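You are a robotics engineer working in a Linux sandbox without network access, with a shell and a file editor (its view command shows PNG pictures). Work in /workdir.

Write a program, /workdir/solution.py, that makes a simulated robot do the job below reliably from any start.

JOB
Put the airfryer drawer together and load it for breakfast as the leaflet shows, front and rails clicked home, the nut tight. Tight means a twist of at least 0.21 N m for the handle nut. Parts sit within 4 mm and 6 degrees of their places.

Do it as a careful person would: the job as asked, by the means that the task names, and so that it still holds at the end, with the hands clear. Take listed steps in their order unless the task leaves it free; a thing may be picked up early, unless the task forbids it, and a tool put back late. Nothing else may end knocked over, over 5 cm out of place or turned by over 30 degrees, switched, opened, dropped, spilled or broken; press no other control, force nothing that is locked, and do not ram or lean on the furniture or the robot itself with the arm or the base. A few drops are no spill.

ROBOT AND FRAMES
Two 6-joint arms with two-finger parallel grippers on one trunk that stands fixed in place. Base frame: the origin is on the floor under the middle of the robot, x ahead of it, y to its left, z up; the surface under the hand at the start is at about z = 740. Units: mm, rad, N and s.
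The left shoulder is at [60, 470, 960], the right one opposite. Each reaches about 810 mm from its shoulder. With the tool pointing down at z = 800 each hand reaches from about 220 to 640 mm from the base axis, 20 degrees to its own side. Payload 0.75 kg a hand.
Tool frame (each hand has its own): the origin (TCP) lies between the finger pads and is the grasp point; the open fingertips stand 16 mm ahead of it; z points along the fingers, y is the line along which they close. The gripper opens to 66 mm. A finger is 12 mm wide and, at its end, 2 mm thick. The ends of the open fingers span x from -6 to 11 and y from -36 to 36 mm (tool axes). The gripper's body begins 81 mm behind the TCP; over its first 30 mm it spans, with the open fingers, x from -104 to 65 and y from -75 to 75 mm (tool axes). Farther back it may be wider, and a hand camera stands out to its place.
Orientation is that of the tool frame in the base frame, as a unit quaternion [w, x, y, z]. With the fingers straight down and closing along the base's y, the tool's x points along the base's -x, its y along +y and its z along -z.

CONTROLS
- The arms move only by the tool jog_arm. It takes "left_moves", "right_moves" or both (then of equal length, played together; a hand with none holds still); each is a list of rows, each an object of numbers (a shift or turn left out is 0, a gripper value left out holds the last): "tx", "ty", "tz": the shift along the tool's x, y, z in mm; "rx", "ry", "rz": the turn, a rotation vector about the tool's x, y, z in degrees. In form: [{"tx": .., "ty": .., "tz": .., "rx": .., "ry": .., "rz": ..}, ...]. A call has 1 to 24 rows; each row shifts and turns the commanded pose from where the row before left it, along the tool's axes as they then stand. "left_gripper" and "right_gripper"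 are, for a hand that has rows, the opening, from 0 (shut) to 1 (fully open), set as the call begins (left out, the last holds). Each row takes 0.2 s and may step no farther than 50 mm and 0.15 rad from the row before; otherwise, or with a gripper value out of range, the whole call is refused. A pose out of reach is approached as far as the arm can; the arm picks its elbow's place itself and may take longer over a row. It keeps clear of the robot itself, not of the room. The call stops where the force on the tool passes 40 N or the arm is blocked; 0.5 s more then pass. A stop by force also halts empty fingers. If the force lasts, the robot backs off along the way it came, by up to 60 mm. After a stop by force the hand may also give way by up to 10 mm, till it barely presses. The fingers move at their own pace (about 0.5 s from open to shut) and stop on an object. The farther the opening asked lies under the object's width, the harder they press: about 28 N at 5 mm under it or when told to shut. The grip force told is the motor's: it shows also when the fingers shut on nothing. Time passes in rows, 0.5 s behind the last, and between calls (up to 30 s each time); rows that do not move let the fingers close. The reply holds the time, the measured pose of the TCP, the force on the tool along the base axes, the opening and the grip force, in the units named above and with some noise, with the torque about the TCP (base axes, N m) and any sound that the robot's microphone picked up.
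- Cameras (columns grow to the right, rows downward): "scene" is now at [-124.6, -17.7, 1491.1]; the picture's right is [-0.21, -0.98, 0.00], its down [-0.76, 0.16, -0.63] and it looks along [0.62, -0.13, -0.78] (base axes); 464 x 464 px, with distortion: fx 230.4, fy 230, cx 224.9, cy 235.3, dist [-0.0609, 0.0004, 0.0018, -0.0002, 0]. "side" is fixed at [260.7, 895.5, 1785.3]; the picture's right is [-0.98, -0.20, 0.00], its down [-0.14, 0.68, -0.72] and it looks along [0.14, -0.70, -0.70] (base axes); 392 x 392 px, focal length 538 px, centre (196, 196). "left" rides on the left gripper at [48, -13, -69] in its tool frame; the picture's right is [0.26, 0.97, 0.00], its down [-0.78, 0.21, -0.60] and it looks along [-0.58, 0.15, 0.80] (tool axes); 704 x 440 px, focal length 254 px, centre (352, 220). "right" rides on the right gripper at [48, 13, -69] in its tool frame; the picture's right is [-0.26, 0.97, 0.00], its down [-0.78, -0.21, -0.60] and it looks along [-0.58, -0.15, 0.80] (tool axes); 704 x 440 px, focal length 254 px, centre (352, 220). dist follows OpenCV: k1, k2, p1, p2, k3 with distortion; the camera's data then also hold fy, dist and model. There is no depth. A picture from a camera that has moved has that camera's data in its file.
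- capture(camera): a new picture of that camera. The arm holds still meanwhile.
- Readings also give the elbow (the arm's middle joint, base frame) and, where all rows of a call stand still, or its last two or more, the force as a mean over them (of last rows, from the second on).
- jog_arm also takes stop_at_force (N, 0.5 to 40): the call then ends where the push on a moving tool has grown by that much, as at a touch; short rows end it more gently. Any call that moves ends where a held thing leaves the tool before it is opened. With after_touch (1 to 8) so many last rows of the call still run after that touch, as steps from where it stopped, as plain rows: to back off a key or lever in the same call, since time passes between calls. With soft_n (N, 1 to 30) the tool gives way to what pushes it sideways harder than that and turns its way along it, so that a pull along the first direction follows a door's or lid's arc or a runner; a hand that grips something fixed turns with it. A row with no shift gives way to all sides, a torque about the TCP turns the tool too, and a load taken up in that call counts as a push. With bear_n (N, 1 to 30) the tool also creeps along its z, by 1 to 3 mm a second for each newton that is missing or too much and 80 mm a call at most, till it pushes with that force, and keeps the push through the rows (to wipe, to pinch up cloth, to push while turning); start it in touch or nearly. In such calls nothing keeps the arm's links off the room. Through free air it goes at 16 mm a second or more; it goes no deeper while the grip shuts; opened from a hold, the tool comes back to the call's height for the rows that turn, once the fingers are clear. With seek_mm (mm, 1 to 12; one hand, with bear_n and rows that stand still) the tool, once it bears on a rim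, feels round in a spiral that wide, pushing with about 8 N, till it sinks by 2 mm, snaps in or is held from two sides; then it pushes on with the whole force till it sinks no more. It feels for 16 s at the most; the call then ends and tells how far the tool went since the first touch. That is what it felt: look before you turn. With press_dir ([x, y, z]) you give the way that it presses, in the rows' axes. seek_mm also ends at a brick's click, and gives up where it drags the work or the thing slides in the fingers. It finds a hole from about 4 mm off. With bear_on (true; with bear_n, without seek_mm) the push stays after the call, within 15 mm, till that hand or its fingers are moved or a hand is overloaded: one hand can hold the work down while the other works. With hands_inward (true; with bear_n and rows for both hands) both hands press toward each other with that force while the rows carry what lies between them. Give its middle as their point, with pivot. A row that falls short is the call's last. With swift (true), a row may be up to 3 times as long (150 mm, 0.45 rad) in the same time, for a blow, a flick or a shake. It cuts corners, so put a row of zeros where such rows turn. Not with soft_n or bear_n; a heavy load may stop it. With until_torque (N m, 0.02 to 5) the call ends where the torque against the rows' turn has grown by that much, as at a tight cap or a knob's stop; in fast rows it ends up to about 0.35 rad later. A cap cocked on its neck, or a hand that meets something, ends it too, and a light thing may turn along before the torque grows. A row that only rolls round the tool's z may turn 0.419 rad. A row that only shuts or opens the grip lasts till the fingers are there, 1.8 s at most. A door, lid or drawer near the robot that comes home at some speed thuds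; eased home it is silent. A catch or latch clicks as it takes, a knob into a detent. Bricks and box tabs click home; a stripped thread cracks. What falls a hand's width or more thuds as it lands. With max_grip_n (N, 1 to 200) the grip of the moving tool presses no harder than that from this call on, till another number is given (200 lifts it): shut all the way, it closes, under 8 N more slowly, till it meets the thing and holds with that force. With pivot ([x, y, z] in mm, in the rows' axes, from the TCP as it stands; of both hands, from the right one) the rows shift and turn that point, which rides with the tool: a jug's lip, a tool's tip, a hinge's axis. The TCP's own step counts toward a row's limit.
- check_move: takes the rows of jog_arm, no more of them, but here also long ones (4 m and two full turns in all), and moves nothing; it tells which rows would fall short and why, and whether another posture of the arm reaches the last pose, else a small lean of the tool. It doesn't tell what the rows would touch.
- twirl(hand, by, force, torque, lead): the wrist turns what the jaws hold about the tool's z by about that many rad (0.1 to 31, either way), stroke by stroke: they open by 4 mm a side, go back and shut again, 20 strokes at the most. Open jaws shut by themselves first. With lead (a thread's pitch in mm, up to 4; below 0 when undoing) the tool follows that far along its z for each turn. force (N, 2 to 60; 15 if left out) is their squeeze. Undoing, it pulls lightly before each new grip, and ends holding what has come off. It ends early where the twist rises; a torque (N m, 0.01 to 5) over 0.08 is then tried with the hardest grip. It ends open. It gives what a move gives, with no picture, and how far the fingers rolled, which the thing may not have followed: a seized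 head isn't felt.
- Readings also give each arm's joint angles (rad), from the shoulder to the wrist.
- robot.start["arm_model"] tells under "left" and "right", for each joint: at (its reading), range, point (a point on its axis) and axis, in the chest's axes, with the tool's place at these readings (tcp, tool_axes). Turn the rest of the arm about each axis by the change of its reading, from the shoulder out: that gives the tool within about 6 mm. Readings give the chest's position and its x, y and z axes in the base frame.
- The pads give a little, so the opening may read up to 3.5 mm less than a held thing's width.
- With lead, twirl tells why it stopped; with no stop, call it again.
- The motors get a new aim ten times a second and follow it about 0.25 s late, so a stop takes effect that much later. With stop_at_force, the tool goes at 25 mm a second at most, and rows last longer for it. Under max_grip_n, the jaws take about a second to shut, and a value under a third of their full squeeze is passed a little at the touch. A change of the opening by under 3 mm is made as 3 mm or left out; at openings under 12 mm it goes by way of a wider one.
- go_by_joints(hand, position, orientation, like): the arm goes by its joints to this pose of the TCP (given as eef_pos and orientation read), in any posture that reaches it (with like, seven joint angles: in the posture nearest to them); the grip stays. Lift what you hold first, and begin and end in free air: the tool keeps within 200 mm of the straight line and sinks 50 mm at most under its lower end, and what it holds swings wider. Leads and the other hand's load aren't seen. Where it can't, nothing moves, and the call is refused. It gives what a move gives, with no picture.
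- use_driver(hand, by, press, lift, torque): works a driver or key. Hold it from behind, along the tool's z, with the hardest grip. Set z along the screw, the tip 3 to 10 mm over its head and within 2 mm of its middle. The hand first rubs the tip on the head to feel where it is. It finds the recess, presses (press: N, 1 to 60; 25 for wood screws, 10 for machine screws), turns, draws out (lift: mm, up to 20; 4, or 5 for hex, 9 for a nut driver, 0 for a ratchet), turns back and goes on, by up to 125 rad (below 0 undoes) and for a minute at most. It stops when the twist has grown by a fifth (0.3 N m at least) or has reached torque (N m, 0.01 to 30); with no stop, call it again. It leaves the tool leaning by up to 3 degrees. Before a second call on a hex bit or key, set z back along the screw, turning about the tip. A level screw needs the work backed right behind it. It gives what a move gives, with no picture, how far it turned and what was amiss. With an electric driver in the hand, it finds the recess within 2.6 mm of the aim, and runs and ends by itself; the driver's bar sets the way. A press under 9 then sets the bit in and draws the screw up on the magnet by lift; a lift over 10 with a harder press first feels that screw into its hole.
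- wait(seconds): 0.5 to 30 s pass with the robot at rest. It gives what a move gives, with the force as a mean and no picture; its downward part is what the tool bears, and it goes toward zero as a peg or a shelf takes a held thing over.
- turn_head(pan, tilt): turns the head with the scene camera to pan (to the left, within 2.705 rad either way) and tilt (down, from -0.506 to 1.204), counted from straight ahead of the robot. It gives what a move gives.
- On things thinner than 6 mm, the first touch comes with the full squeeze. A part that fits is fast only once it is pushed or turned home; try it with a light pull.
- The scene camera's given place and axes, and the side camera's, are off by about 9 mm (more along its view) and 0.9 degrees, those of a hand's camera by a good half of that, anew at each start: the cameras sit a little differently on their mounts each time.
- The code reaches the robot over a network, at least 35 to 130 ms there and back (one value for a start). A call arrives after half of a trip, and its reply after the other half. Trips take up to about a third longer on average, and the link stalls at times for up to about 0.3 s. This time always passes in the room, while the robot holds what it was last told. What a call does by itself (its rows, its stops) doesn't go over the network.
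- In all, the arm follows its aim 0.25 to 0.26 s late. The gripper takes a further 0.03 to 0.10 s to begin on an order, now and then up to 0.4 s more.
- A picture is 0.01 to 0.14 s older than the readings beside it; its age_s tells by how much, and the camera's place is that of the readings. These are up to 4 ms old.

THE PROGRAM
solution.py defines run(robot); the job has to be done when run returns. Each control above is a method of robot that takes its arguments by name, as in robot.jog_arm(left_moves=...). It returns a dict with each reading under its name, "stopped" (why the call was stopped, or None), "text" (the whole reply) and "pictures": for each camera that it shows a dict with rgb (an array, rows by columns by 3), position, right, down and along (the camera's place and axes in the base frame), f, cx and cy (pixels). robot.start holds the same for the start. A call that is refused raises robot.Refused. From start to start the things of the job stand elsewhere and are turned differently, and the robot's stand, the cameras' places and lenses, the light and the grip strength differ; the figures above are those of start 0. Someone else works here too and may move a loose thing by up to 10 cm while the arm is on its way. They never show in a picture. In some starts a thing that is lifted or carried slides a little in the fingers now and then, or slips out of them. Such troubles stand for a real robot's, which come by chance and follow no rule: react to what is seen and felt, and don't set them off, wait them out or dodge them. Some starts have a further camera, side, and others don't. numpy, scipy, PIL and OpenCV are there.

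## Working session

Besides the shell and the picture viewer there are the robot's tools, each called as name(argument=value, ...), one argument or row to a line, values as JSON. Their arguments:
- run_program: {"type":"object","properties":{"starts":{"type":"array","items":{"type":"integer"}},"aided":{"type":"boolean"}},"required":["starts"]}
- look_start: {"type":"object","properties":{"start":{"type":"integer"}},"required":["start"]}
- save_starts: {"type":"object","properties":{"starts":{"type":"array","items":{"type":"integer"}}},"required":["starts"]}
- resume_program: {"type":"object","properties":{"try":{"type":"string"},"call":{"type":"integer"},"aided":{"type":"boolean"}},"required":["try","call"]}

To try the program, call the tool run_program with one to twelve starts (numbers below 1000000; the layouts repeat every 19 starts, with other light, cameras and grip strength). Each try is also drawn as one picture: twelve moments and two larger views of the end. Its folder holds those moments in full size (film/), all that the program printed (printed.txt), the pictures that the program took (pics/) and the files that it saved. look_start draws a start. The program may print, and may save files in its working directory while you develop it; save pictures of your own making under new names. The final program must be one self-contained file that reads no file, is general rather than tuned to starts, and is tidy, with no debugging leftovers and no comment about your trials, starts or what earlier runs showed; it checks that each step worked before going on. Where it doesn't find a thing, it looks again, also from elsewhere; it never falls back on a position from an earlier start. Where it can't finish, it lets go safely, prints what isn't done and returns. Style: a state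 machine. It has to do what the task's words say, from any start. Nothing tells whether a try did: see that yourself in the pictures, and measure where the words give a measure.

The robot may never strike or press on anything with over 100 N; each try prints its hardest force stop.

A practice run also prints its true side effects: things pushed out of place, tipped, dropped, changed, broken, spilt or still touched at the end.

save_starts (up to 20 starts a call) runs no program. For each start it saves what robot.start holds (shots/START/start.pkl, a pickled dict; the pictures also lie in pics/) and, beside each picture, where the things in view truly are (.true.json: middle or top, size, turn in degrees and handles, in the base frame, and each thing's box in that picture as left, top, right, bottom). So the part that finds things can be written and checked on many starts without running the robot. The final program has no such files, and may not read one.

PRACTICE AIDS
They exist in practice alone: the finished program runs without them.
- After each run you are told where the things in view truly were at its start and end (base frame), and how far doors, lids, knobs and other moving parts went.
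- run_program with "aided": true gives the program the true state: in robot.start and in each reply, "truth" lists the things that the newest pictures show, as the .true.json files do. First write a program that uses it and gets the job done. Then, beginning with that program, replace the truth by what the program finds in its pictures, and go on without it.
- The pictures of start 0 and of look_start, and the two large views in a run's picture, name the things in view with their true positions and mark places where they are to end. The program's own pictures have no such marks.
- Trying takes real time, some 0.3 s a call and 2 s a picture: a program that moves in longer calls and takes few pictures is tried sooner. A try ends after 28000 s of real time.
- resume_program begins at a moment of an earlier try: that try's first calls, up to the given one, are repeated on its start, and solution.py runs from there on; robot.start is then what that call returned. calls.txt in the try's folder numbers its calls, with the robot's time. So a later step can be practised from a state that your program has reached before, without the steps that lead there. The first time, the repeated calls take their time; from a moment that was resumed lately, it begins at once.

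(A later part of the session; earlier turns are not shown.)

```bash
cd /workdir; cat src/m_job.py
```

```text
# ---------------------------------------------------------------- the job

SURVEY = ((130, -10, 460), (330, -20, 340), (90, -90, 330), (90, 90, 360))
MOST_STEPS, MOST_TROUBLES, MOST_SEARCHES, MOST_MISSES, MOST_PECKS, MOST_DRAGS = 900, 50, 6, 2, 4, 8
MOST_STROKES, MOST_STRAIGHTENINGS = 180, 2


class Job:
    """The job as a state machine: each state is a method that does one step, checks it, and names the next."""

    def __init__(self, robot):
        self.world = World(robot)
        left, right = (Worker(self.world, hand) for hand in self.world.hands.values())
        left.mate, right.mate = right, left
        self.workers = {left.hand: left, right.hand: right}
        self.state, self.plan, self.way, self.fixed, self.arranged = self.get_ready, None, None, [self.world.board], False
        self.active, self.nut_way, self.twists, self.reluctance = None, 0, [], FIRST_DRAG
        self.steps = self.troubles = self.surveys = self.drags = self.pecks = self.strokes = self.straightenings = self.inspections = 0

    def step(self):
        """Whatever goes wrong in a step, the hands get clear and the job is taken up anew."""
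        self.steps += 1
        try:
            self.state = self.state()
        except Exception as trouble:
            self.troubles += 1
            print(f'{self.state.__name__}: {trouble}')
            self.state = self.recover
        if self.state and (self.steps > MOST_STEPS or self.troubles > MOST_TROUBLES):
            self.state = self.finish

    @property
    def holder(self):
        return next((worker for worker in self.workers.values() if worker.hand.held), None)

    def nearest(self, place):
        """The hands that hold nothing, the one nearer to a place first."""
        free = [worker for worker in self.workers.values() if not worker.hand.held]
        return sorted(free, key=lambda worker: np.linalg.norm(worker.arm.shoulder - place))

    def loose_parts(self):
        return [part for part in self.world.parts if part.parent is None]

    # finding the parts

    def get_ready(self):
        """Takes the hands aside, and lets each camera learn its place from the fingers."""
        world = self.world
        try_seats(world)
        for worker in self.workers.values():
            worker.park()
        for hand in world.hands.values():
            for width, fitter, subject in ((30., acquire, world), (OPEN, fit, world.known)):
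                hand.arm.grip(width)
                fitter(subject, world.take(hand), {hand: finger_edges(hand.arm.width, hand.camera.local[:3, 3])})
        picture = world.take()
        find_board(world, picture)
        take_stock(world, picture, [world.pan, world.front, world.nut, *world.moulds, *world.spits])
        return self.survey

    def survey(self):
        """Each hand looks over its half of the board, from other places each time."""
        world = self.world
        scatter, self.surveys = min(90., 45. * self.surveys), self.surveys + 1
        for worker in self.nearest(CENTRE):
            worker.mate.park()
            for x, y, distance in SURVEY:
                B, (dx, dy) = world.board.T, world.rng.uniform(-scatter, scatter, 2)
                if worker.face(apply(B, (worker.arm.sign * x + dx, y + dy, 10)), distance, (90, 78, 66, 54), B[:3, 0]):
                    take_stock(world, world.take(worker.hand), self.loose_parts())
        return self.find_ledge if world.pan.found else self.decide

    def find_ledge(self):
        """Looks down beside the ends of the pan until it is plain which of them has the ledge."""
        world = self.world
        for end in (150, -150, 200, -200):
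            if world.pan.votes >= 2:
                break
            place = apply(world.pan.T, (end, 0, 10))
            worker = self.nearest(place)[0]
            worker.mate.park()
            if worker.face(place, 300):
                take_stock(world, world.take(worker.hand), [])
        return self.decide

    def search(self):
        """Looks for a part where it was last, with one hand and then the other, and else all over the board."""
        world, part = self.world, self.wanted()
        part.searches += 1
        workers = self.nearest(part.middle)
        if part.best is None or part.searches > len(workers):
            part.found = part.doubted = False
            return self.survey
        worker, place = workers[part.searches - 1], np.r_[part.middle[:2], BOARD_TOP + 20]
        worker.mate.park()
        if worker.face(place, 240 + part.shape.radius, (90, 78, 66, 54)):
            worker.look()
            take_white(world, worker.picture)
            part.doubted = False
            share = worker.share(part)
            part.found = bool(find(world, worker.picture, part, place, 220, max(FAIR, share + .02))) or share > FAIR
            if not part.found and part.seat and np.linalg.norm((place - part.seat.T[:3, 3])[:2]) < 100:
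                try_poses(world, worker.picture, part, [part.seat.T], doubt=lambda *_: spread(3., 2.), parent=part.seat.base, plain=.3)
        return self.decide

    def wanted(self):
        """A part that has to be looked for: one that isn't needed yet is sought less long."""
        for part in self.world.parts:
            if part.found and not part.doubted:
                part.searches = 0
            elif part.searches < (MOST_SEARCHES if part in (self.world.pan, self.next_part()) else 3):
                return part
        return None

    def next_part(self):
        return next((part for part in self.world.leaflet if not part.seated), None)

    # choosing the next step

    def decide(self):
        world, part, self.active = self.world, self.next_part(), None
        if self.wanted():
            return self.search
        if not world.pan.found:
            return self.finish
        if self.holder:
            return self.think_again
        if not self.arranged:
            return self.arrange
        if world.nut.seated and not world.nut_tight and self.strokes < MOST_STROKES:
            return self.reach_nut
        if part is None:
            return self.inspect
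        if not part.found:
            return self.finish
        self.plan = plan_fitting(world, part) or plan_making_room(world, part)
        if self.plan is None:
            self.arranged, part.stuck = False, part.stuck + 1
            raise Trouble(f'there is no way to put the {part.name} in')
        return self.fetch

    def think_again(self):
        """Plans anew for a part that is still held after some trouble; if it keeps missing, it is taken afresh."""
        world, part = self.world, self.holder.hand.held
        fitting = self.arranged and part is self.next_part() and part.misses < MOST_MISSES
        self.plan = plan_fitting(world, part) if fitting else None
        self.plan = self.plan or plan_clearing(world, part, [world.pan.T] if self.arranged else self.way)
        if self.plan is None:
            raise Trouble(f'there is no place for the {part.name}')
        return self.deliver

    def arrange(self):
        """Clears the way of the pan, and drags it to where both hands can work in it. A part that it hems in is freed first."""
        world = self.world
        stuck = [part for part in self.loose_parts() if part.found and part.stuck == 1]
        hemmed = [part for part in stuck if hems_in(world.pan.T, part) and self.drags < MOST_DRAGS]
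        self.way, blockers = plan_drag(world, self.fixed, self.reluctance, *hemmed[:1])
        self.reluctance = FIRST_DRAG
        blockers += [part for part in stuck if not hemmed and hems_in(self.way[-1], part)]
        if blockers:
            plans = (plan_clearing(world, part, self.way) for part in blockers if part.detours < 3)
            self.plan = next(filter(None, plans), None)
            if self.plan:
                return self.fetch
            blockers[0].stuck += 1
            if blockers[0].stuck > 1:
                self.fixed.append(blockers[0])
            return self.arrange
        if len(self.way) > 1 and self.drags < MOST_DRAGS:
            return self.drag
        if hemmed:
            hemmed[0].stuck += 1
            return self.arrange
        self.arranged, self.fixed = True, [world.board]
        world.share_out()
        return self.decide

    def drag(self):
        pan = self.world.pan
        hand, grasp, poses = plan_pull(self.world, self.way)
        worker = self.active = self.workers[hand]
        worker.mate.park()
        self.drags += 1
        if worker.approach(pan, grasp, pan.T) and not self.wanted():
            worker.close_on(pan, grasp)
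            worker.drag(poses)
            worker.put_down()
            pan.doubted = True
        return self.decide

    # taking a part to its place

    def fetch(self):
        plan, worker = self.plan, self.workers[self.plan.hand]
        worker.mate.park()
        if not worker.approach(plan.part, plan.grasp, plan.start):
            return self.decide
        self.active = worker
        part, seat = plan.part, plan.part.seat
        if plan.grasp in POKES:
            worker.rock_back(part, plan.grasp)
            return self.decide
        nearly_home = plan.final and not plan.second and part.parent and apart(part.T, seat.T) < 12 and seat.height(part) < 4.5
        worker.close_on(part, plan.grasp)
        self.world.rig.clicked = False
        if nearly_home and seat.push:
            worker.mate.watch(part, seat.base)
            worker.look_both()
            return self.push_home
        if nearly_home and not seat.feel:
            part.shifts, self.pecks = part.shifts + 1, 0
            worker.check_hold()
            return self.set_right
        worker.rise()
        return self.deliver

    def deliver(self):
        self.active = self.holder
        return self.hand_over if self.plan.second else self.fit_in if self.plan.final else self.set_down

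    def hand_over(self):
        plan, giver = self.plan, self.holder
        taker = giver.mate
        taker.park()
        giver.carry(plan.meeting)
        self.active = taker
        taker.approach(plan.part, plan.second, plan.part.T)
        taker.close_on(plan.part, plan.second)
        giver.arm.grip(giver.hand.grasp.opening)
        giver.hand.held = giver.hand.grasp = plan.second = None
        plan.hand = taker.hand
        giver.withdraw(45.)
        giver.park()
        taker.check_hold()
        return self.deliver

    def set_down(self):
        """The front is top-heavy toward its boss, so it is set down leaning a little the other way."""
        worker, part = self.holder, self.plan.part
        target = self.plan.target @ pose(R=ry(-2 * DEG * (part is self.world.front)))
        worker.carry(lifted(target, 25))
        worker.line_up(lambda: lifted(target, 10), 3., 2)
        worker.lower(lifted(target, -1.5))
        worker.put_down()
        part.detours, part.misses, part.stuck = part.detours + 1, 0, 0
        worker.spot(part)
        return self.decide

    def fit_in(self):
        """Brings the held part over its seat, with the other hand's camera on it where its own doesn't show enough."""
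        world, worker, part = self.world, self.holder, self.plan.part
        seat = part.seat
        part.misses += 1
        if worker.reaches_seat():
            worker.carry(seat.T @ seat.waiting)
        if not worker.reaches_seat():
            part.misses = MOST_MISSES
            raise Trouble(f'the seat is out of reach as the {part.name} is held')
        if part is world.front or vagueness(world, worker.picture, part, seat.base) > seat.play + .1:
            worker.mate.watch(part, seat.base)
            worker.look_both()
        if world.pan.doubted:
            raise Trouble('the pan is not where it was')
        self.pecks = 0
        return self.insert

    def insert(self):
        """Lines the part up and lowers it into its seat. If it is held up, it tries again, and at last feels for the way in."""
        worker, part = self.holder, self.plan.part
        seat = part.seat
        self.pecks += 1
        for height in np.arange(seat.entry + 5, 20, -25) if seat.entry > 40 else (seat.entry + 5,):
            if worker.line_up(lambda: lifted(seat.T, height), seat.play) > 4 and seat.height(part) > seat.caught:
                raise Trouble(f'the {part.name} does not come into line with its seat')
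        self.world.rig.clicked = False
        worker.sink()
        if seat.height(part) > seat.caught and seat.feel and self.pecks > 1:
            worker.press(seat.push or 6., seek_mm=seat.feel)
        if seat.height(part) < seat.caught:
            return self.push_home if seat.push else self.set_right if self.off_centre(part) else self.release
        if self.pecks >= MOST_PECKS:
            raise Trouble(f'the {part.name} does not find the way into its seat')
        worker.advance(lifted(worker.hand.T, seat.entry + 4 - seat.height(part)), 4.)
        return self.insert

    def push_home(self):
        """Presses the part until it clicks. If no click is heard, a light pull tells whether it is fast all the same.
        The fingers would slide on a rail's sides in a harder push; for that it is taken anew by its comb."""
        world, worker, part = self.world, self.holder, self.plan.part
        bears = worker.hand.grasp.bears
        sliding = part in world.rails and not bears
        for harder in (0.,) if sliding else (0., 3., 5.):
            for _ in range(1 + sliding):
                if not world.rig.clicked and worker.perched():
                    worker.edge_over()
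            if not world.rig.clicked:
                worker.press(part.seat.push + harder + 6 * bears)
        if not world.rig.clicked and sliding and not worker.perched():
            part.seat.costs = part.seat.costs + [8 * (not grasp.bears) for grasp in GRASPS['rail']]
            return self.release
        part.fast = world.rig.clicked or (not sliding and worker.holds_fast())
        if not part.fast:
            raise Trouble(f'the {part.name} did not click home')
        return self.release

    def set_right(self):
        """Shifts a part that lies in its seat, but off its middle."""
        worker, part = self.holder, self.plan.part
        self.pecks += 1
        worker.line_up(lambda: lifted(part.seat.goal, 2.), 1., 2)
        worker.sink()
        return self.set_right if self.off_centre(part) else self.release

    def off_centre(self, part):
        """The plate and the spits have some play in their seats; the more tries they take, the more of it is granted."""
        off = np.hypot(*part.seat.offset(part)[:2, 3])
        return part.seat.base is self.world.pan and off > 1.2 + .2 * self.pecks and self.pecks <= MOST_PECKS

    def release(self):
        worker, part = self.holder, self.plan.part
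        seat, T = part.seat, worker.let_go()
        local, sigma = (seat.local, spread(.3, .3)) if part.fast else (inv(seat.base.T) @ T, spread(1.5, 2.))
        if seat.base is self.world.front:
            local[:2, 3], sigma[:2] = seat.local[:2, 3], .5
        part.put(local, sigma, seat.base)
        worker.withdraw()
        return self.check

    def check(self):
        """Sees whether the part sits in its place, now that the hand is off it. The moulds may have shifted the plate."""
        world, worker, part = self.world, self.workers[self.plan.hand], self.plan.part
        worker.look_both()
        if worker.share(part) < .5:
            worker.spot(part)
        part.seated = self.sits(part)
        if not part.seated:
            raise Trouble(f'the {part.name} does not sit in its place')
        if part in world.moulds and all(mould.seated for mould in world.moulds):
            world.plate.seated = False
            world.plate.seated = self.sits(world.plate)
        return self.decide

    def sits(self, part):
        """The handle droops until its nut is tight, and the nut begins above its place. The plate counts with its moulds."""
        world = self.world
        if part.seat.push:
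            return part.fast
        part.turn_like(part.seat.T)
        shift = part.middle - apply(part.seat.T, part.kind.middle)
        turn = np.linalg.norm(rotvec(part.seat.offset(part)[:3, :3])) / DEG
        if part in (world.handle, world.nut):
            return np.linalg.norm(shift) < 8 and turn < 12
        riders = [mould.middle - mould.seat.goal[:3, 3] for mould in world.moulds if mould.parent is part and mould.seated]
        limit = min(3.8, 2.4 + .5 * part.shifts + .6 * part.seated)
        return max(np.hypot(*each[:2]) for each in [shift] + riders) < limit and abs(shift[2]) < 4.5 and turn < 5

    # the nut

    def reach_nut(self):
        """Puts the fingers of the hand that is best placed about the nut."""
        grips = nut_grips(self.world.nut.seat.T)
        options = [(cost, worker, way) for hand, worker in self.workers.items() for way, cost in enumerate(strain(hand, grips))]
        _, worker, way = min(options, key=lambda option: option[0])
        self.active, self.nut_way, self.twists = worker, way, []
        worker.mate.park()
        worker.arm.grip(NUT_OPENING)
        worker.travel(backed(worker.nut_grip(way), 45))
        worker.look()
        worker.come_to(backed(worker.nut_grip(way), 25), 1.)
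        worker.advance(worker.nut_grip(way), 5.)
        return self.run_down

    def run_down(self):
        """Runs the nut down with light strokes; a firm one after every few tells whether it is down."""
        worker, way, nut = self.active, self.nut_way, self.world.nut
        worker.centre_on_nut(way)
        twists = [worker.stroke(way, firm) for firm in (False, False, False, False, True)]
        self.strokes += len(twists)
        down = nut.seat.height(nut) < -2.5 and (twists[-1] > .15 or np.median(twists) > .1)
        if down and self.handle_askew(3.8 * DEG):
            return self.slacken
        return self.pull_up if down or self.strokes > MOST_STROKES - 40 else self.run_down

    def handle_askew(self, limit):
        return abs(yaw_of(self.world.handle.local)) > limit and self.straightenings < MOST_STRAIGHTENINGS

    def slacken(self):
        """Frees a handle that the nut has dragged askew."""
        self.straightenings += 1
        for _ in range(3):
            self.active.centre_on_nut(self.nut_way)
            self.active.stroke_back()
        self.active.withdraw()
        return self.straighten

    def straighten(self):
        handle = self.world.handle
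        options = [(cost + grasp.cost, worker, grasp) for hand, worker in self.workers.items()
                   for cost, grasp in zip(takes(self.world, handle, hand)[0], GRASPS['handle']) if grasp in HANDLE_END]
        cost, worker, grasp = min(options, key=lambda option: option[0])
        if np.isfinite(cost):
            self.active = worker
            worker.mate.park()
            worker.approach(handle, grasp, handle.T)
            worker.draw_straight(grasp)
        return self.decide

    def pull_up(self):
        """Goes on with firm strokes until the nut has borne its twist in a row of them."""
        worker, world = self.active, self.world
        worker.centre_on_nut(self.nut_way)
        if self.handle_askew(4.3 * DEG):
            return self.slacken
        self.twists.append(worker.stroke(self.nut_way, True))
        self.strokes += 1
        world.nut_tight = len(self.twists) >= 14 and np.median(self.twists[-7:]) > NUT_TIGHT
        if not world.nut_tight and self.strokes < MOST_STROKES:
            return self.pull_up
        worker.withdraw()
        self.arranged, self.reluctance = False, SECOND_DRAG - 2
        return self.decide

    # the end, and trouble

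    def inspect(self):
        """Looks over the loaded drawer from above, and takes up again what doesn't sit in its place."""
        world = self.world
        worker = self.nearest(world.pan.middle)[0]
        worker.mate.park()
        self.inspections += 1
        for spit in world.spits:
            spit.loosen(spread((1., 3., .5), .5))
        if worker.face(world.pan.middle, 300):
            worker.look(thorough=True)
            for part in (world.plate, *world.moulds, *world.spits):
                if part in worker.seen and worker.seen[part].amount > 25:
                    part.doubted = worker.share(part) < .4
                    part.seated = self.sits(part) and not part.doubted
        return self.decide if self.next_part() and self.inspections < 4 else self.finish

    def recover(self):
        """Gets the hands clear of whatever they were at; a part that is still held stays so."""
        for worker in self.workers.values():
            if worker is self.active or (self.active and worker.watching):
                worker.hand.shunned.append(worker.hand.T)
        self.active = None
        for worker in self.workers.values():
            hand = worker.hand
            if hand.held is self.world.pan:
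                worker.put_down()
                self.world.pan.doubted = True
            elif hand.held:
                worker.check_hold()
                worker.rise(or_leave=True)
            elif not self.world.clear(hand.bodies(), self.world.obstacles(but=[hand]), 25):
                worker.withdraw(50.)
        return self.decide

    def finish(self):
        """Sets down what is still held, takes the hands clear, and tells what isn't done."""
        world = self.world
        for worker in self.workers.values():
            if worker.hand.held:
                    self.plan = plan_clearing(world, worker.hand.held, [world.pan.T])
                    if self.plan and not self.plan.second:
                        self.set_down()
                if worker.hand.held:
                    worker.feel_down()
                    worker.put_down()
                worker.park()
        left = [part.name for part in world.leaflet if not part.seated] + ['tightening the nut'] * (not world.nut_tight)
        print('Not done: ' + ', '.join(left) if left else 'The drawer is put together and loaded.')
        return None


def run(robot):
    job = Job(robot)
    while job.state:
        job.step()
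```

```bash
cd /workdir; cat src/l_hands.py
```

```text
# ---------------------------------------------------------------- taking parts and setting them down

STANDOFF, NUT_SWING, NUT_OPENING, NUT_TIGHT, NUT_LIMIT, HANDLE_LEAD = 85., 14 * DEG, 36., .24, .34, 1 * DEG


class Worker(Mover):
    """A hand that takes parts and sets them down, watching them through its camera."""

    def __init__(self, world, hand):
        super().__init__(world, hand)
        self.mate, self.picture, self.seen, self.watching, self.frictions = None, None, {}, False, []

    # looking

    def look(self, thorough=False):
        """Takes a picture and fits all things to it; a loose part that doesn't show where it should is doubted.
        A thorough look first tries whether the pan, or the other hand's load, fits better a little way off."""
        world = self.world
        self.picture = world.take(self.hand)
        self.seen = track(world, self.picture)
        if thorough:
            regain(world, self.picture, self.mate.hand, spread(6., 1.), .72)
            regain(world, self.picture, world.pan, spread((6., 6., 1.), (.2, .2, 2.)), .7)
            self.seen = track(world, self.picture)
        for part in world.parts:
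            sightings = [sighting for thing, sighting in self.seen.items() if thing is part or thing.rides_on(part)]
            amount = sum(sighting.amount for sighting in sightings)
            if part.parent is None and amount > 20:
                part.doubted = sum(each.share * each.amount for each in sightings) < (FAIR if part.doubted else .3) * amount

    def look_both(self):
        if self.mate.watching:
            self.mate.look(thorough=True)
        self.look(thorough=True)

    def share(self, thing):
        return self.seen[thing].share if thing in self.seen else 0.

    def spot(self, part):
        """Makes sure of a part before the hand; a loose one may have been moved."""
        world = self.world
        self.look()
        if part.parent:
            sure = regain(world, self.picture, part, spread(4., 3.)) > .45
        else:
            take_white(world, self.picture)
            sure = find(world, self.picture, part, part.middle, 120, max(FAIR, self.share(part) + .02)) or self.share(part) > .5
        part.doubted = not sure
        if not sure:
            raise Trouble(f'the {part.name} is not where it was')
        if not part.carried:
            weigh_ends(world, self.picture, part)

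    def watch(self, part, base):
        self.watching = super().watch(part, base)

    # going about

    def go_aside(self):
        self.watching = False
        return super().go_aside()

    def park(self):
        """Goes aside; if the other hand is in the way, that goes first."""
        if not (self.go_aside() or (self.mate.go_aside() and self.go_aside())):
            raise Trouble(f'the {self.arm.side} hand has no free way aside')

    def travel(self, T):
        """Goes through free air to a pose, by way of its place at the side if need be."""
        if not self.reach_one([self.joints(T)]):
            self.park()
            if not self.reach_one([self.joints(T)]):
                self.hand.shunned.append(T)
                raise Trouble(f'the {self.arm.side} hand has no free way')

    # holding

    def pinches(self, grasp):
        return max(1., grasp.width - 5) < self.arm.width < grasp.width + 3

    def check_hold(self, doubt=1.):
        """Makes sure that the part is still in the fingers, and sees how it sits there."""
        hand, part = self.hand, self.hand.held
        lever, before = part.local[:3, 3] - PAD, self.share(part)
        part.loosen(hinged(doubt * spread((1., .3, 1.), (2., 3., 1.)), lever))
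        hand.catch_up(.15)
        self.look()
        share = self.share(part)
        if share < max(.62, before - .05):
            share = regain(self.world, self.picture, part, hinged(spread((4., .4, 7.), (4., 10., 2.)), lever))
        if not self.pinches(hand.grasp) or share < .3:
            self.lose_hold()
            raise Trouble(f'the {part.name} has left the fingers')
        part.turn_like(hand.T @ inv(hand.grasp.T))

    def lose_hold(self):
        part = self.hand.held
        part.put(part.T, spread(4., 4.))
        part.found, part.votes, self.hand.held, self.hand.grasp = False, 0., None, None

    def approach(self, part, grasp, start):
        """Goes before a part that was at start, and tells whether it still is."""
        self.arm.grip(grasp.opening)
        self.travel(backed(start @ grasp.take, STANDOFF))
        self.spot(part)
        part.turn_like(start)
        return apart(part.T, start) < 12

    def close_on(self, part, grasp):
        hand = self.hand
        self.advance(backed(part.T @ grasp.take, 25), 10.)
        self.look()
        if part in self.seen and self.share(part) < .3:
            part.doubted = True
            raise Trouble(f'the {part.name} is no longer before the fingers')
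        self.come_to(backed(part.T @ grasp.take, 20), 1.)
        self.advance(part.T @ grasp.take, 5.)
        self.come_to(part.T @ grasp.take, 1.2, 2)
        self.arm.grip(0, grasp.squeeze)
        if not self.pinches(grasp):
            self.arm.grip(grasp.opening)
            part.doubted = True
            raise Trouble(f'the fingers did not get the {part.name}')
        if part.parent is None:
            part.came_from = at_rest(self.world, part)
        local = inv(hand.T) @ part.T
        point, R = apply(local, grasp.point) * [1, 0, 1], rot(np.cross(local[:3, :3] @ grasp.T[:3, 1], EY)) @ local[:3, :3]
        part.put(pose(point - R @ grasp.point, R), hinged(spread((1.5, .4, 1.5), (2., 3., 1.)), -R @ grasp.point), hand)
        hand.held, hand.grasp, part.seated, part.fast = part, grasp, False, False

    def advance(self, goal, step, settle=True):
        stopped = self.glide(goal, step, settle)
        if stopped:
            raise Trouble(f'the {self.arm.side} hand was stopped: {stopped}')

    def rise(self, or_leave=False):
        """Lifts the held part off what it lies on, or out of its seat. If it doesn't come, it may be left there."""
        part, start = self.hand.held, self.hand.T
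        over_seat = part.seat.offset(part)[:3, 3]
        height = max(30., part.seat.entry + 15 - over_seat[2]) if np.linalg.norm(over_seat[:2]) < 30 else 30.
        stopped = self.glide(lifted(start, height), 6.)
        if stopped and or_leave and self.pinches(self.hand.grasp):
            self.feel_down()
            self.arm.grip(self.hand.grasp.release)
            self.lose_hold()
            self.world.pan.doubted = True
        if stopped:
            raise Trouble(f'the {self.arm.side} hand was stopped in lifting: {stopped}')
        self.check_hold()

    def drag(self, poses):
        """Slides the held pan through poses in short steps, and leaves off if it strays from them."""
        world, pan = self.world, self.hand.held
        way = [at_rest(world, pan), *poses]
        steps = [blend(A, B, share) for A, B in zip(way, way[1:]) for share in np.linspace(0, 1, int(apart(A, B) / 21) + 2)[1:]]
        for k, T in enumerate(steps + steps[-1:] * 3):
            self.advance(self.towing(T), 7., settle=False)
            lever = pan.local[:3, 3] - PAD
            swivel = np.c_[hinged(spread(1., 1.), lever), hinged(5 * DEG, lever)[:, 3:] @ self.hand.T[2, :3]]
            pan.loosen(swivel)
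            self.look()
            regain(world, self.picture, pan, swivel, .7)
            off = apart(at_rest(world, pan), T)
            if off > 24 or (off < 4 and k + 1 >= len(steps)):
                break

    def towing(self, T):
        """The tool's pose that takes the held pan to T. It swivels in the fingers, so they turn ahead by as much if they can."""
        hand, grasp = self.hand, self.hand.grasp
        swivel = rotvec(hand.T[:3, :3] @ (at_rest(self.world, hand.held) @ grasp.T)[:3, :3].T)[2]
        tools = np.array([lifted(T @ pose(grasp.point, rz(turn)) @ pose(-grasp.point) @ grasp.T, 1.)
                          for turn in np.linspace(np.clip(swivel, -22 * DEG, 22 * DEG), 0, 5)])
        return tools[np.argmax(np.isfinite(strain(hand, tools)))]

    def tool_for(self, T):
        return T @ inv(self.hand.held.local)

    def reaches_seat(self):
        """Whether the arm can bring the part to its seat as it now sits in the fingers."""
        seat = self.hand.held.seat
        tools = [self.tool_for(lifted(seat.T, height)) for height in (0, seat.entry + 5)]
        return all(self.arm.reaches(T, self.hand.joints_for(T)) for T in tools)

    def carry(self, T):
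        self.travel(self.tool_for(T))
        self.check_hold(.4)

    def line_up(self, target, within=1.2, tries=3):
        """Brings the held part to a pose that is told anew after each look; tells how far off it stays, its height counting less."""
        part = self.hand.held
        for _ in range(tries):
            free = self.come_to(self.tool_for(target()), .9 * within, 3)
            if self.mate.watching:
                self.mate.look()
            self.check_hold(.15)
            off = apart(lifted(part.T, .7 * (target()[2, 3] - part.T[2, 3])), target())
            if off < within or not free:
                break
        return off if free else np.inf

    def lower(self, T):
        self.advance(self.tool_for(T), 3., settle=False)

    def sink(self):
        """Lowers the held part into its seat in short steps, until it stays behind. Once it is in, it draws a loose base along."""
        part = self.hand.held
        seat, bias = part.seat, self.arm.bias.copy()
        for height in np.arange(seat.height(part) - 3, -7, -3):
            self.lower(lifted(seat.T if height > seat.entry - 7 else seat.goal, height))
            behind = seat.height(part) - height
            if behind < 1.5:
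                bias = self.arm.bias.copy()
            elif behind > 3.5:
                break
        self.arm.bias = bias
        self.touched(.5)

    def press(self, force, **how):
        self.arm.bear(force, self.hand.T[:3, :3].T @ -UP, **how)
        self.touched(1.)

    def perched(self):
        """If the held part is a rail with one end up on a lug of the pan, toward which end it slopes down; else 0."""
        part = self.hand.held
        offset = part.seat.offset(part)
        slope = rotvec(offset[:3, :3])[1] / DEG
        return np.sign(slope) * (part in self.world.rails and offset[2, 3] > 2 and abs(slope) > .7)

    def edge_over(self):
        """Takes the weight off a perched rail, and slides it until its low end bears against the other lug."""
        rail, way, bias = self.hand.held, self.perched(), self.arm.bias.copy()
        offset = rail.seat.offset(rail)
        steps = [pose((along, 0, 3.), offset[:3, :3]) for along in np.linspace(offset[0, 3], 6 * way, 4)]
        for step in steps + [pose((5 * way, 0, 1.)), pose((4 * way, 0, -1.))]:
            self.lower(rail.seat.T @ step)
            self.arm.bias = bias.copy()
        self.touched(1.)

    def holds_fast(self):
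        """Pulls lightly at the held part, and tells whether the pan comes along. If so, it sets them down again."""
        world, part, start, bias = self.world, self.hand.held, self.hand.T, self.arm.bias.copy()
        self.mate.watch(part, world.pan)
        self.look_both()
        self.glide(lifted(start, 15), 4.)
        self.arm.bias = bias.copy()
        watcher = self.mate if self.mate.watching else self
        regain(world, world.take(watcher.hand), world.pan, spread((3., 3., 7.), (2.5, 2.5, 1.)))
        fast = abs(part.seat.height(part)) < 5.5
        if fast:
            self.glide(start, 4.)
            self.arm.bias = bias
        world.pan.put(at_rest(world, world.pan), resting_doubt(world, world.pan, world.pan.T))
        self.look_both()
        return fast

    def touched(self, share):
        """The held part has borne on its base, which may have given way; looks how they stand now."""
        world, base = self.world, self.hand.held.seat.base
        world.pan.loosen(share * spread((3., 3., 0), (0, 0, 1.5)))
        if base is world.plate:
            base.loosen(spread((2., 2., 0), (0, 0, 1.)))
            for mould in world.moulds:
                if mould.parent is base:
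                    mould.loosen(spread((.7, .7, 0), 0))
        self.check_hold()
        if self.mate.watching:
            self.mate.look(thorough=True)

    def feel_down(self):
        """Lowers the held part until it meets something."""
        part = self.hand.held
        self.glide(lifted(self.hand.T, TABLE_TOP - apply(part.T, part.shape.all)[:, 2].min()), 4., False, stop_at_force=8.)

    def let_go(self):
        """Opens the fingers as far as they have room, and tells where the part was then. If they meet something, they ease off."""
        world, hand, grasp, part = self.world, self.hand, self.hand.grasp, self.hand.held
        T, width = part.T, max(grasp.release, self.arm.width)
        near = world.obstacles(but=[hand]) + [(part.shape, T)] * (not grasp.inside)
        while width + 3 <= min(OPEN, grasp.width + (18 if grasp.inside else 30)) and all(
                world.clear(hand_bodies(backed(hand.T, way), width + 3), near, 2.5) for way in (0, 25, 50)):
            width += 3
        self.arm.grip(width)
        if self.arm.width < width - 3:
            self.arm.grip(max(self.arm.width - 4, grasp.width + 3))
        hand.held = hand.grasp = None
        hand.catch_up(.1)
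        return T

    def put_down(self):
        """Leaves the held part standing where it is. The front tips easily, so it is let go by steps."""
        part = self.hand.held
        for spare in (4, 8, 12) if part is self.world.front else ():
            self.arm.grip(self.hand.grasp.width + spare)
        self.let_go()
        T = at_rest(self.world, part)
        part.put(T, resting_doubt(self.world, part, T))
        self.withdraw()

    def withdraw(self, way=60.):
        """Draws the fingers back; if they catch, it shuts them a little for that."""
        goal = backed(self.hand.T, way)
        if 'force' in (self.glide(goal, 10.) or ''):
            self.world.pan.doubted = True
            self.arm.grip(self.arm.width - 4)
            self.advance(goal, 5.)

    def rock_back(self, front, poke):
        """Presses down the foot of a front that lies on its face, until it falls back to lean on its boss."""
        self.advance(backed(poking(front.T, poke)[0], 20), 10.)
        self.look()
        self.arm.grip(0, 10.)
        self.come_to(backed(poking(front.T, poke)[0], 12), 1.)
        front.doubted, front.detours = True, front.detours + 1
        for T in poking(front.T, poke):
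            self.advance(T, 4., settle=False)
        self.advance(lifted(self.hand.T, 90), 10.)

    # turning the nut

    def centre_on_nut(self, way):
        """Looks at the nut, and puts the open fingers about it for a stroke."""
        world = self.world
        world.pan.loosen(spread((1.5, 1.5, .1), (.1, .1, .7)))
        world.nut.loosen(spread((.15, .15, .7), .3))
        world.handle.loosen(spread((.1, .1, .4), (.4, .8, 1.5)))
        self.look()
        if self.share(world.nut) < .55 and regain(world, self.picture, world.nut, spread((1.5, 1.5, 3.), 1.)) < .3:
            raise Trouble('the nut is not between the fingers')
        self.come_to(self.nut_grip(way), 1.)

    def nut_grip(self, way):
        nut = self.world.nut
        return nut_grips(pose(nut.T[:3, 3], nut.seat.T[:3, :3]))[way] @ pose(R=rz(-NUT_SWING))

    def stroke(self, way, firm):
        """Turns the nut by one short stroke, and tells the twist that it bore. A light stroke slips on a nut that is down."""
        arm, swing = self.arm, 2 * NUT_SWING
        stopped = arm.roll(0, 200., 4, swing, 10, until_torque=NUT_LIMIT) if firm else arm.roll(0, 15., 5, swing, 2)
        if stopped:
            arm.grip(NUT_OPENING)
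            self.centre_on_nut(way)
            return NUT_LIMIT * ('torque' in stopped)
        twist = arm.twist
        if arm.roll(NUT_OPENING, 200., 2, -swing, 2):
            raise Trouble('the fingers caught beside the nut')
        self.frictions.append(-arm.twist)
        return twist - np.mean(self.frictions)

    def stroke_back(self):
        for width, swing in ((NUT_OPENING, 2 * NUT_SWING), (0, -2 * NUT_SWING), (NUT_OPENING, 0)):
            if self.arm.roll(width, 200., 4, swing, 4):
                raise Trouble('the fingers caught in undoing the nut')

    def draw_straight(self, grasp):
        """Shuts the fingers about the end of the handle where that should be, a little ahead as the nut will take it along."""
        world, handle = self.world, self.world.handle

        def turn():
            return handle.T @ pose(R=rz(HANDLE_LEAD - yaw_of(handle.local))) @ inv(handle.T)

        self.advance(backed(turn() @ handle.T @ grasp.T, 20), 10.)
        self.advance(turn() @ handle.T @ grasp.T, 5.)
        self.come_to(turn() @ handle.T @ grasp.T, 1.)
        self.arm.grip(0, 10.)
        for _ in range(3):
            world.pan.loosen(spread((1.5, 1.5, .1), (.1, .1, .7)))
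            handle.loosen(spread((.7, .7, .4), (.8, .8, 3.)))
            self.look(thorough=True)
            if abs(HANDLE_LEAD - yaw_of(handle.local)) < 1.3 * DEG:
                break
            self.come_to(turn() @ self.hand.T, .8, 2)
        self.arm.grip(grasp.opening)
        self.withdraw()
```

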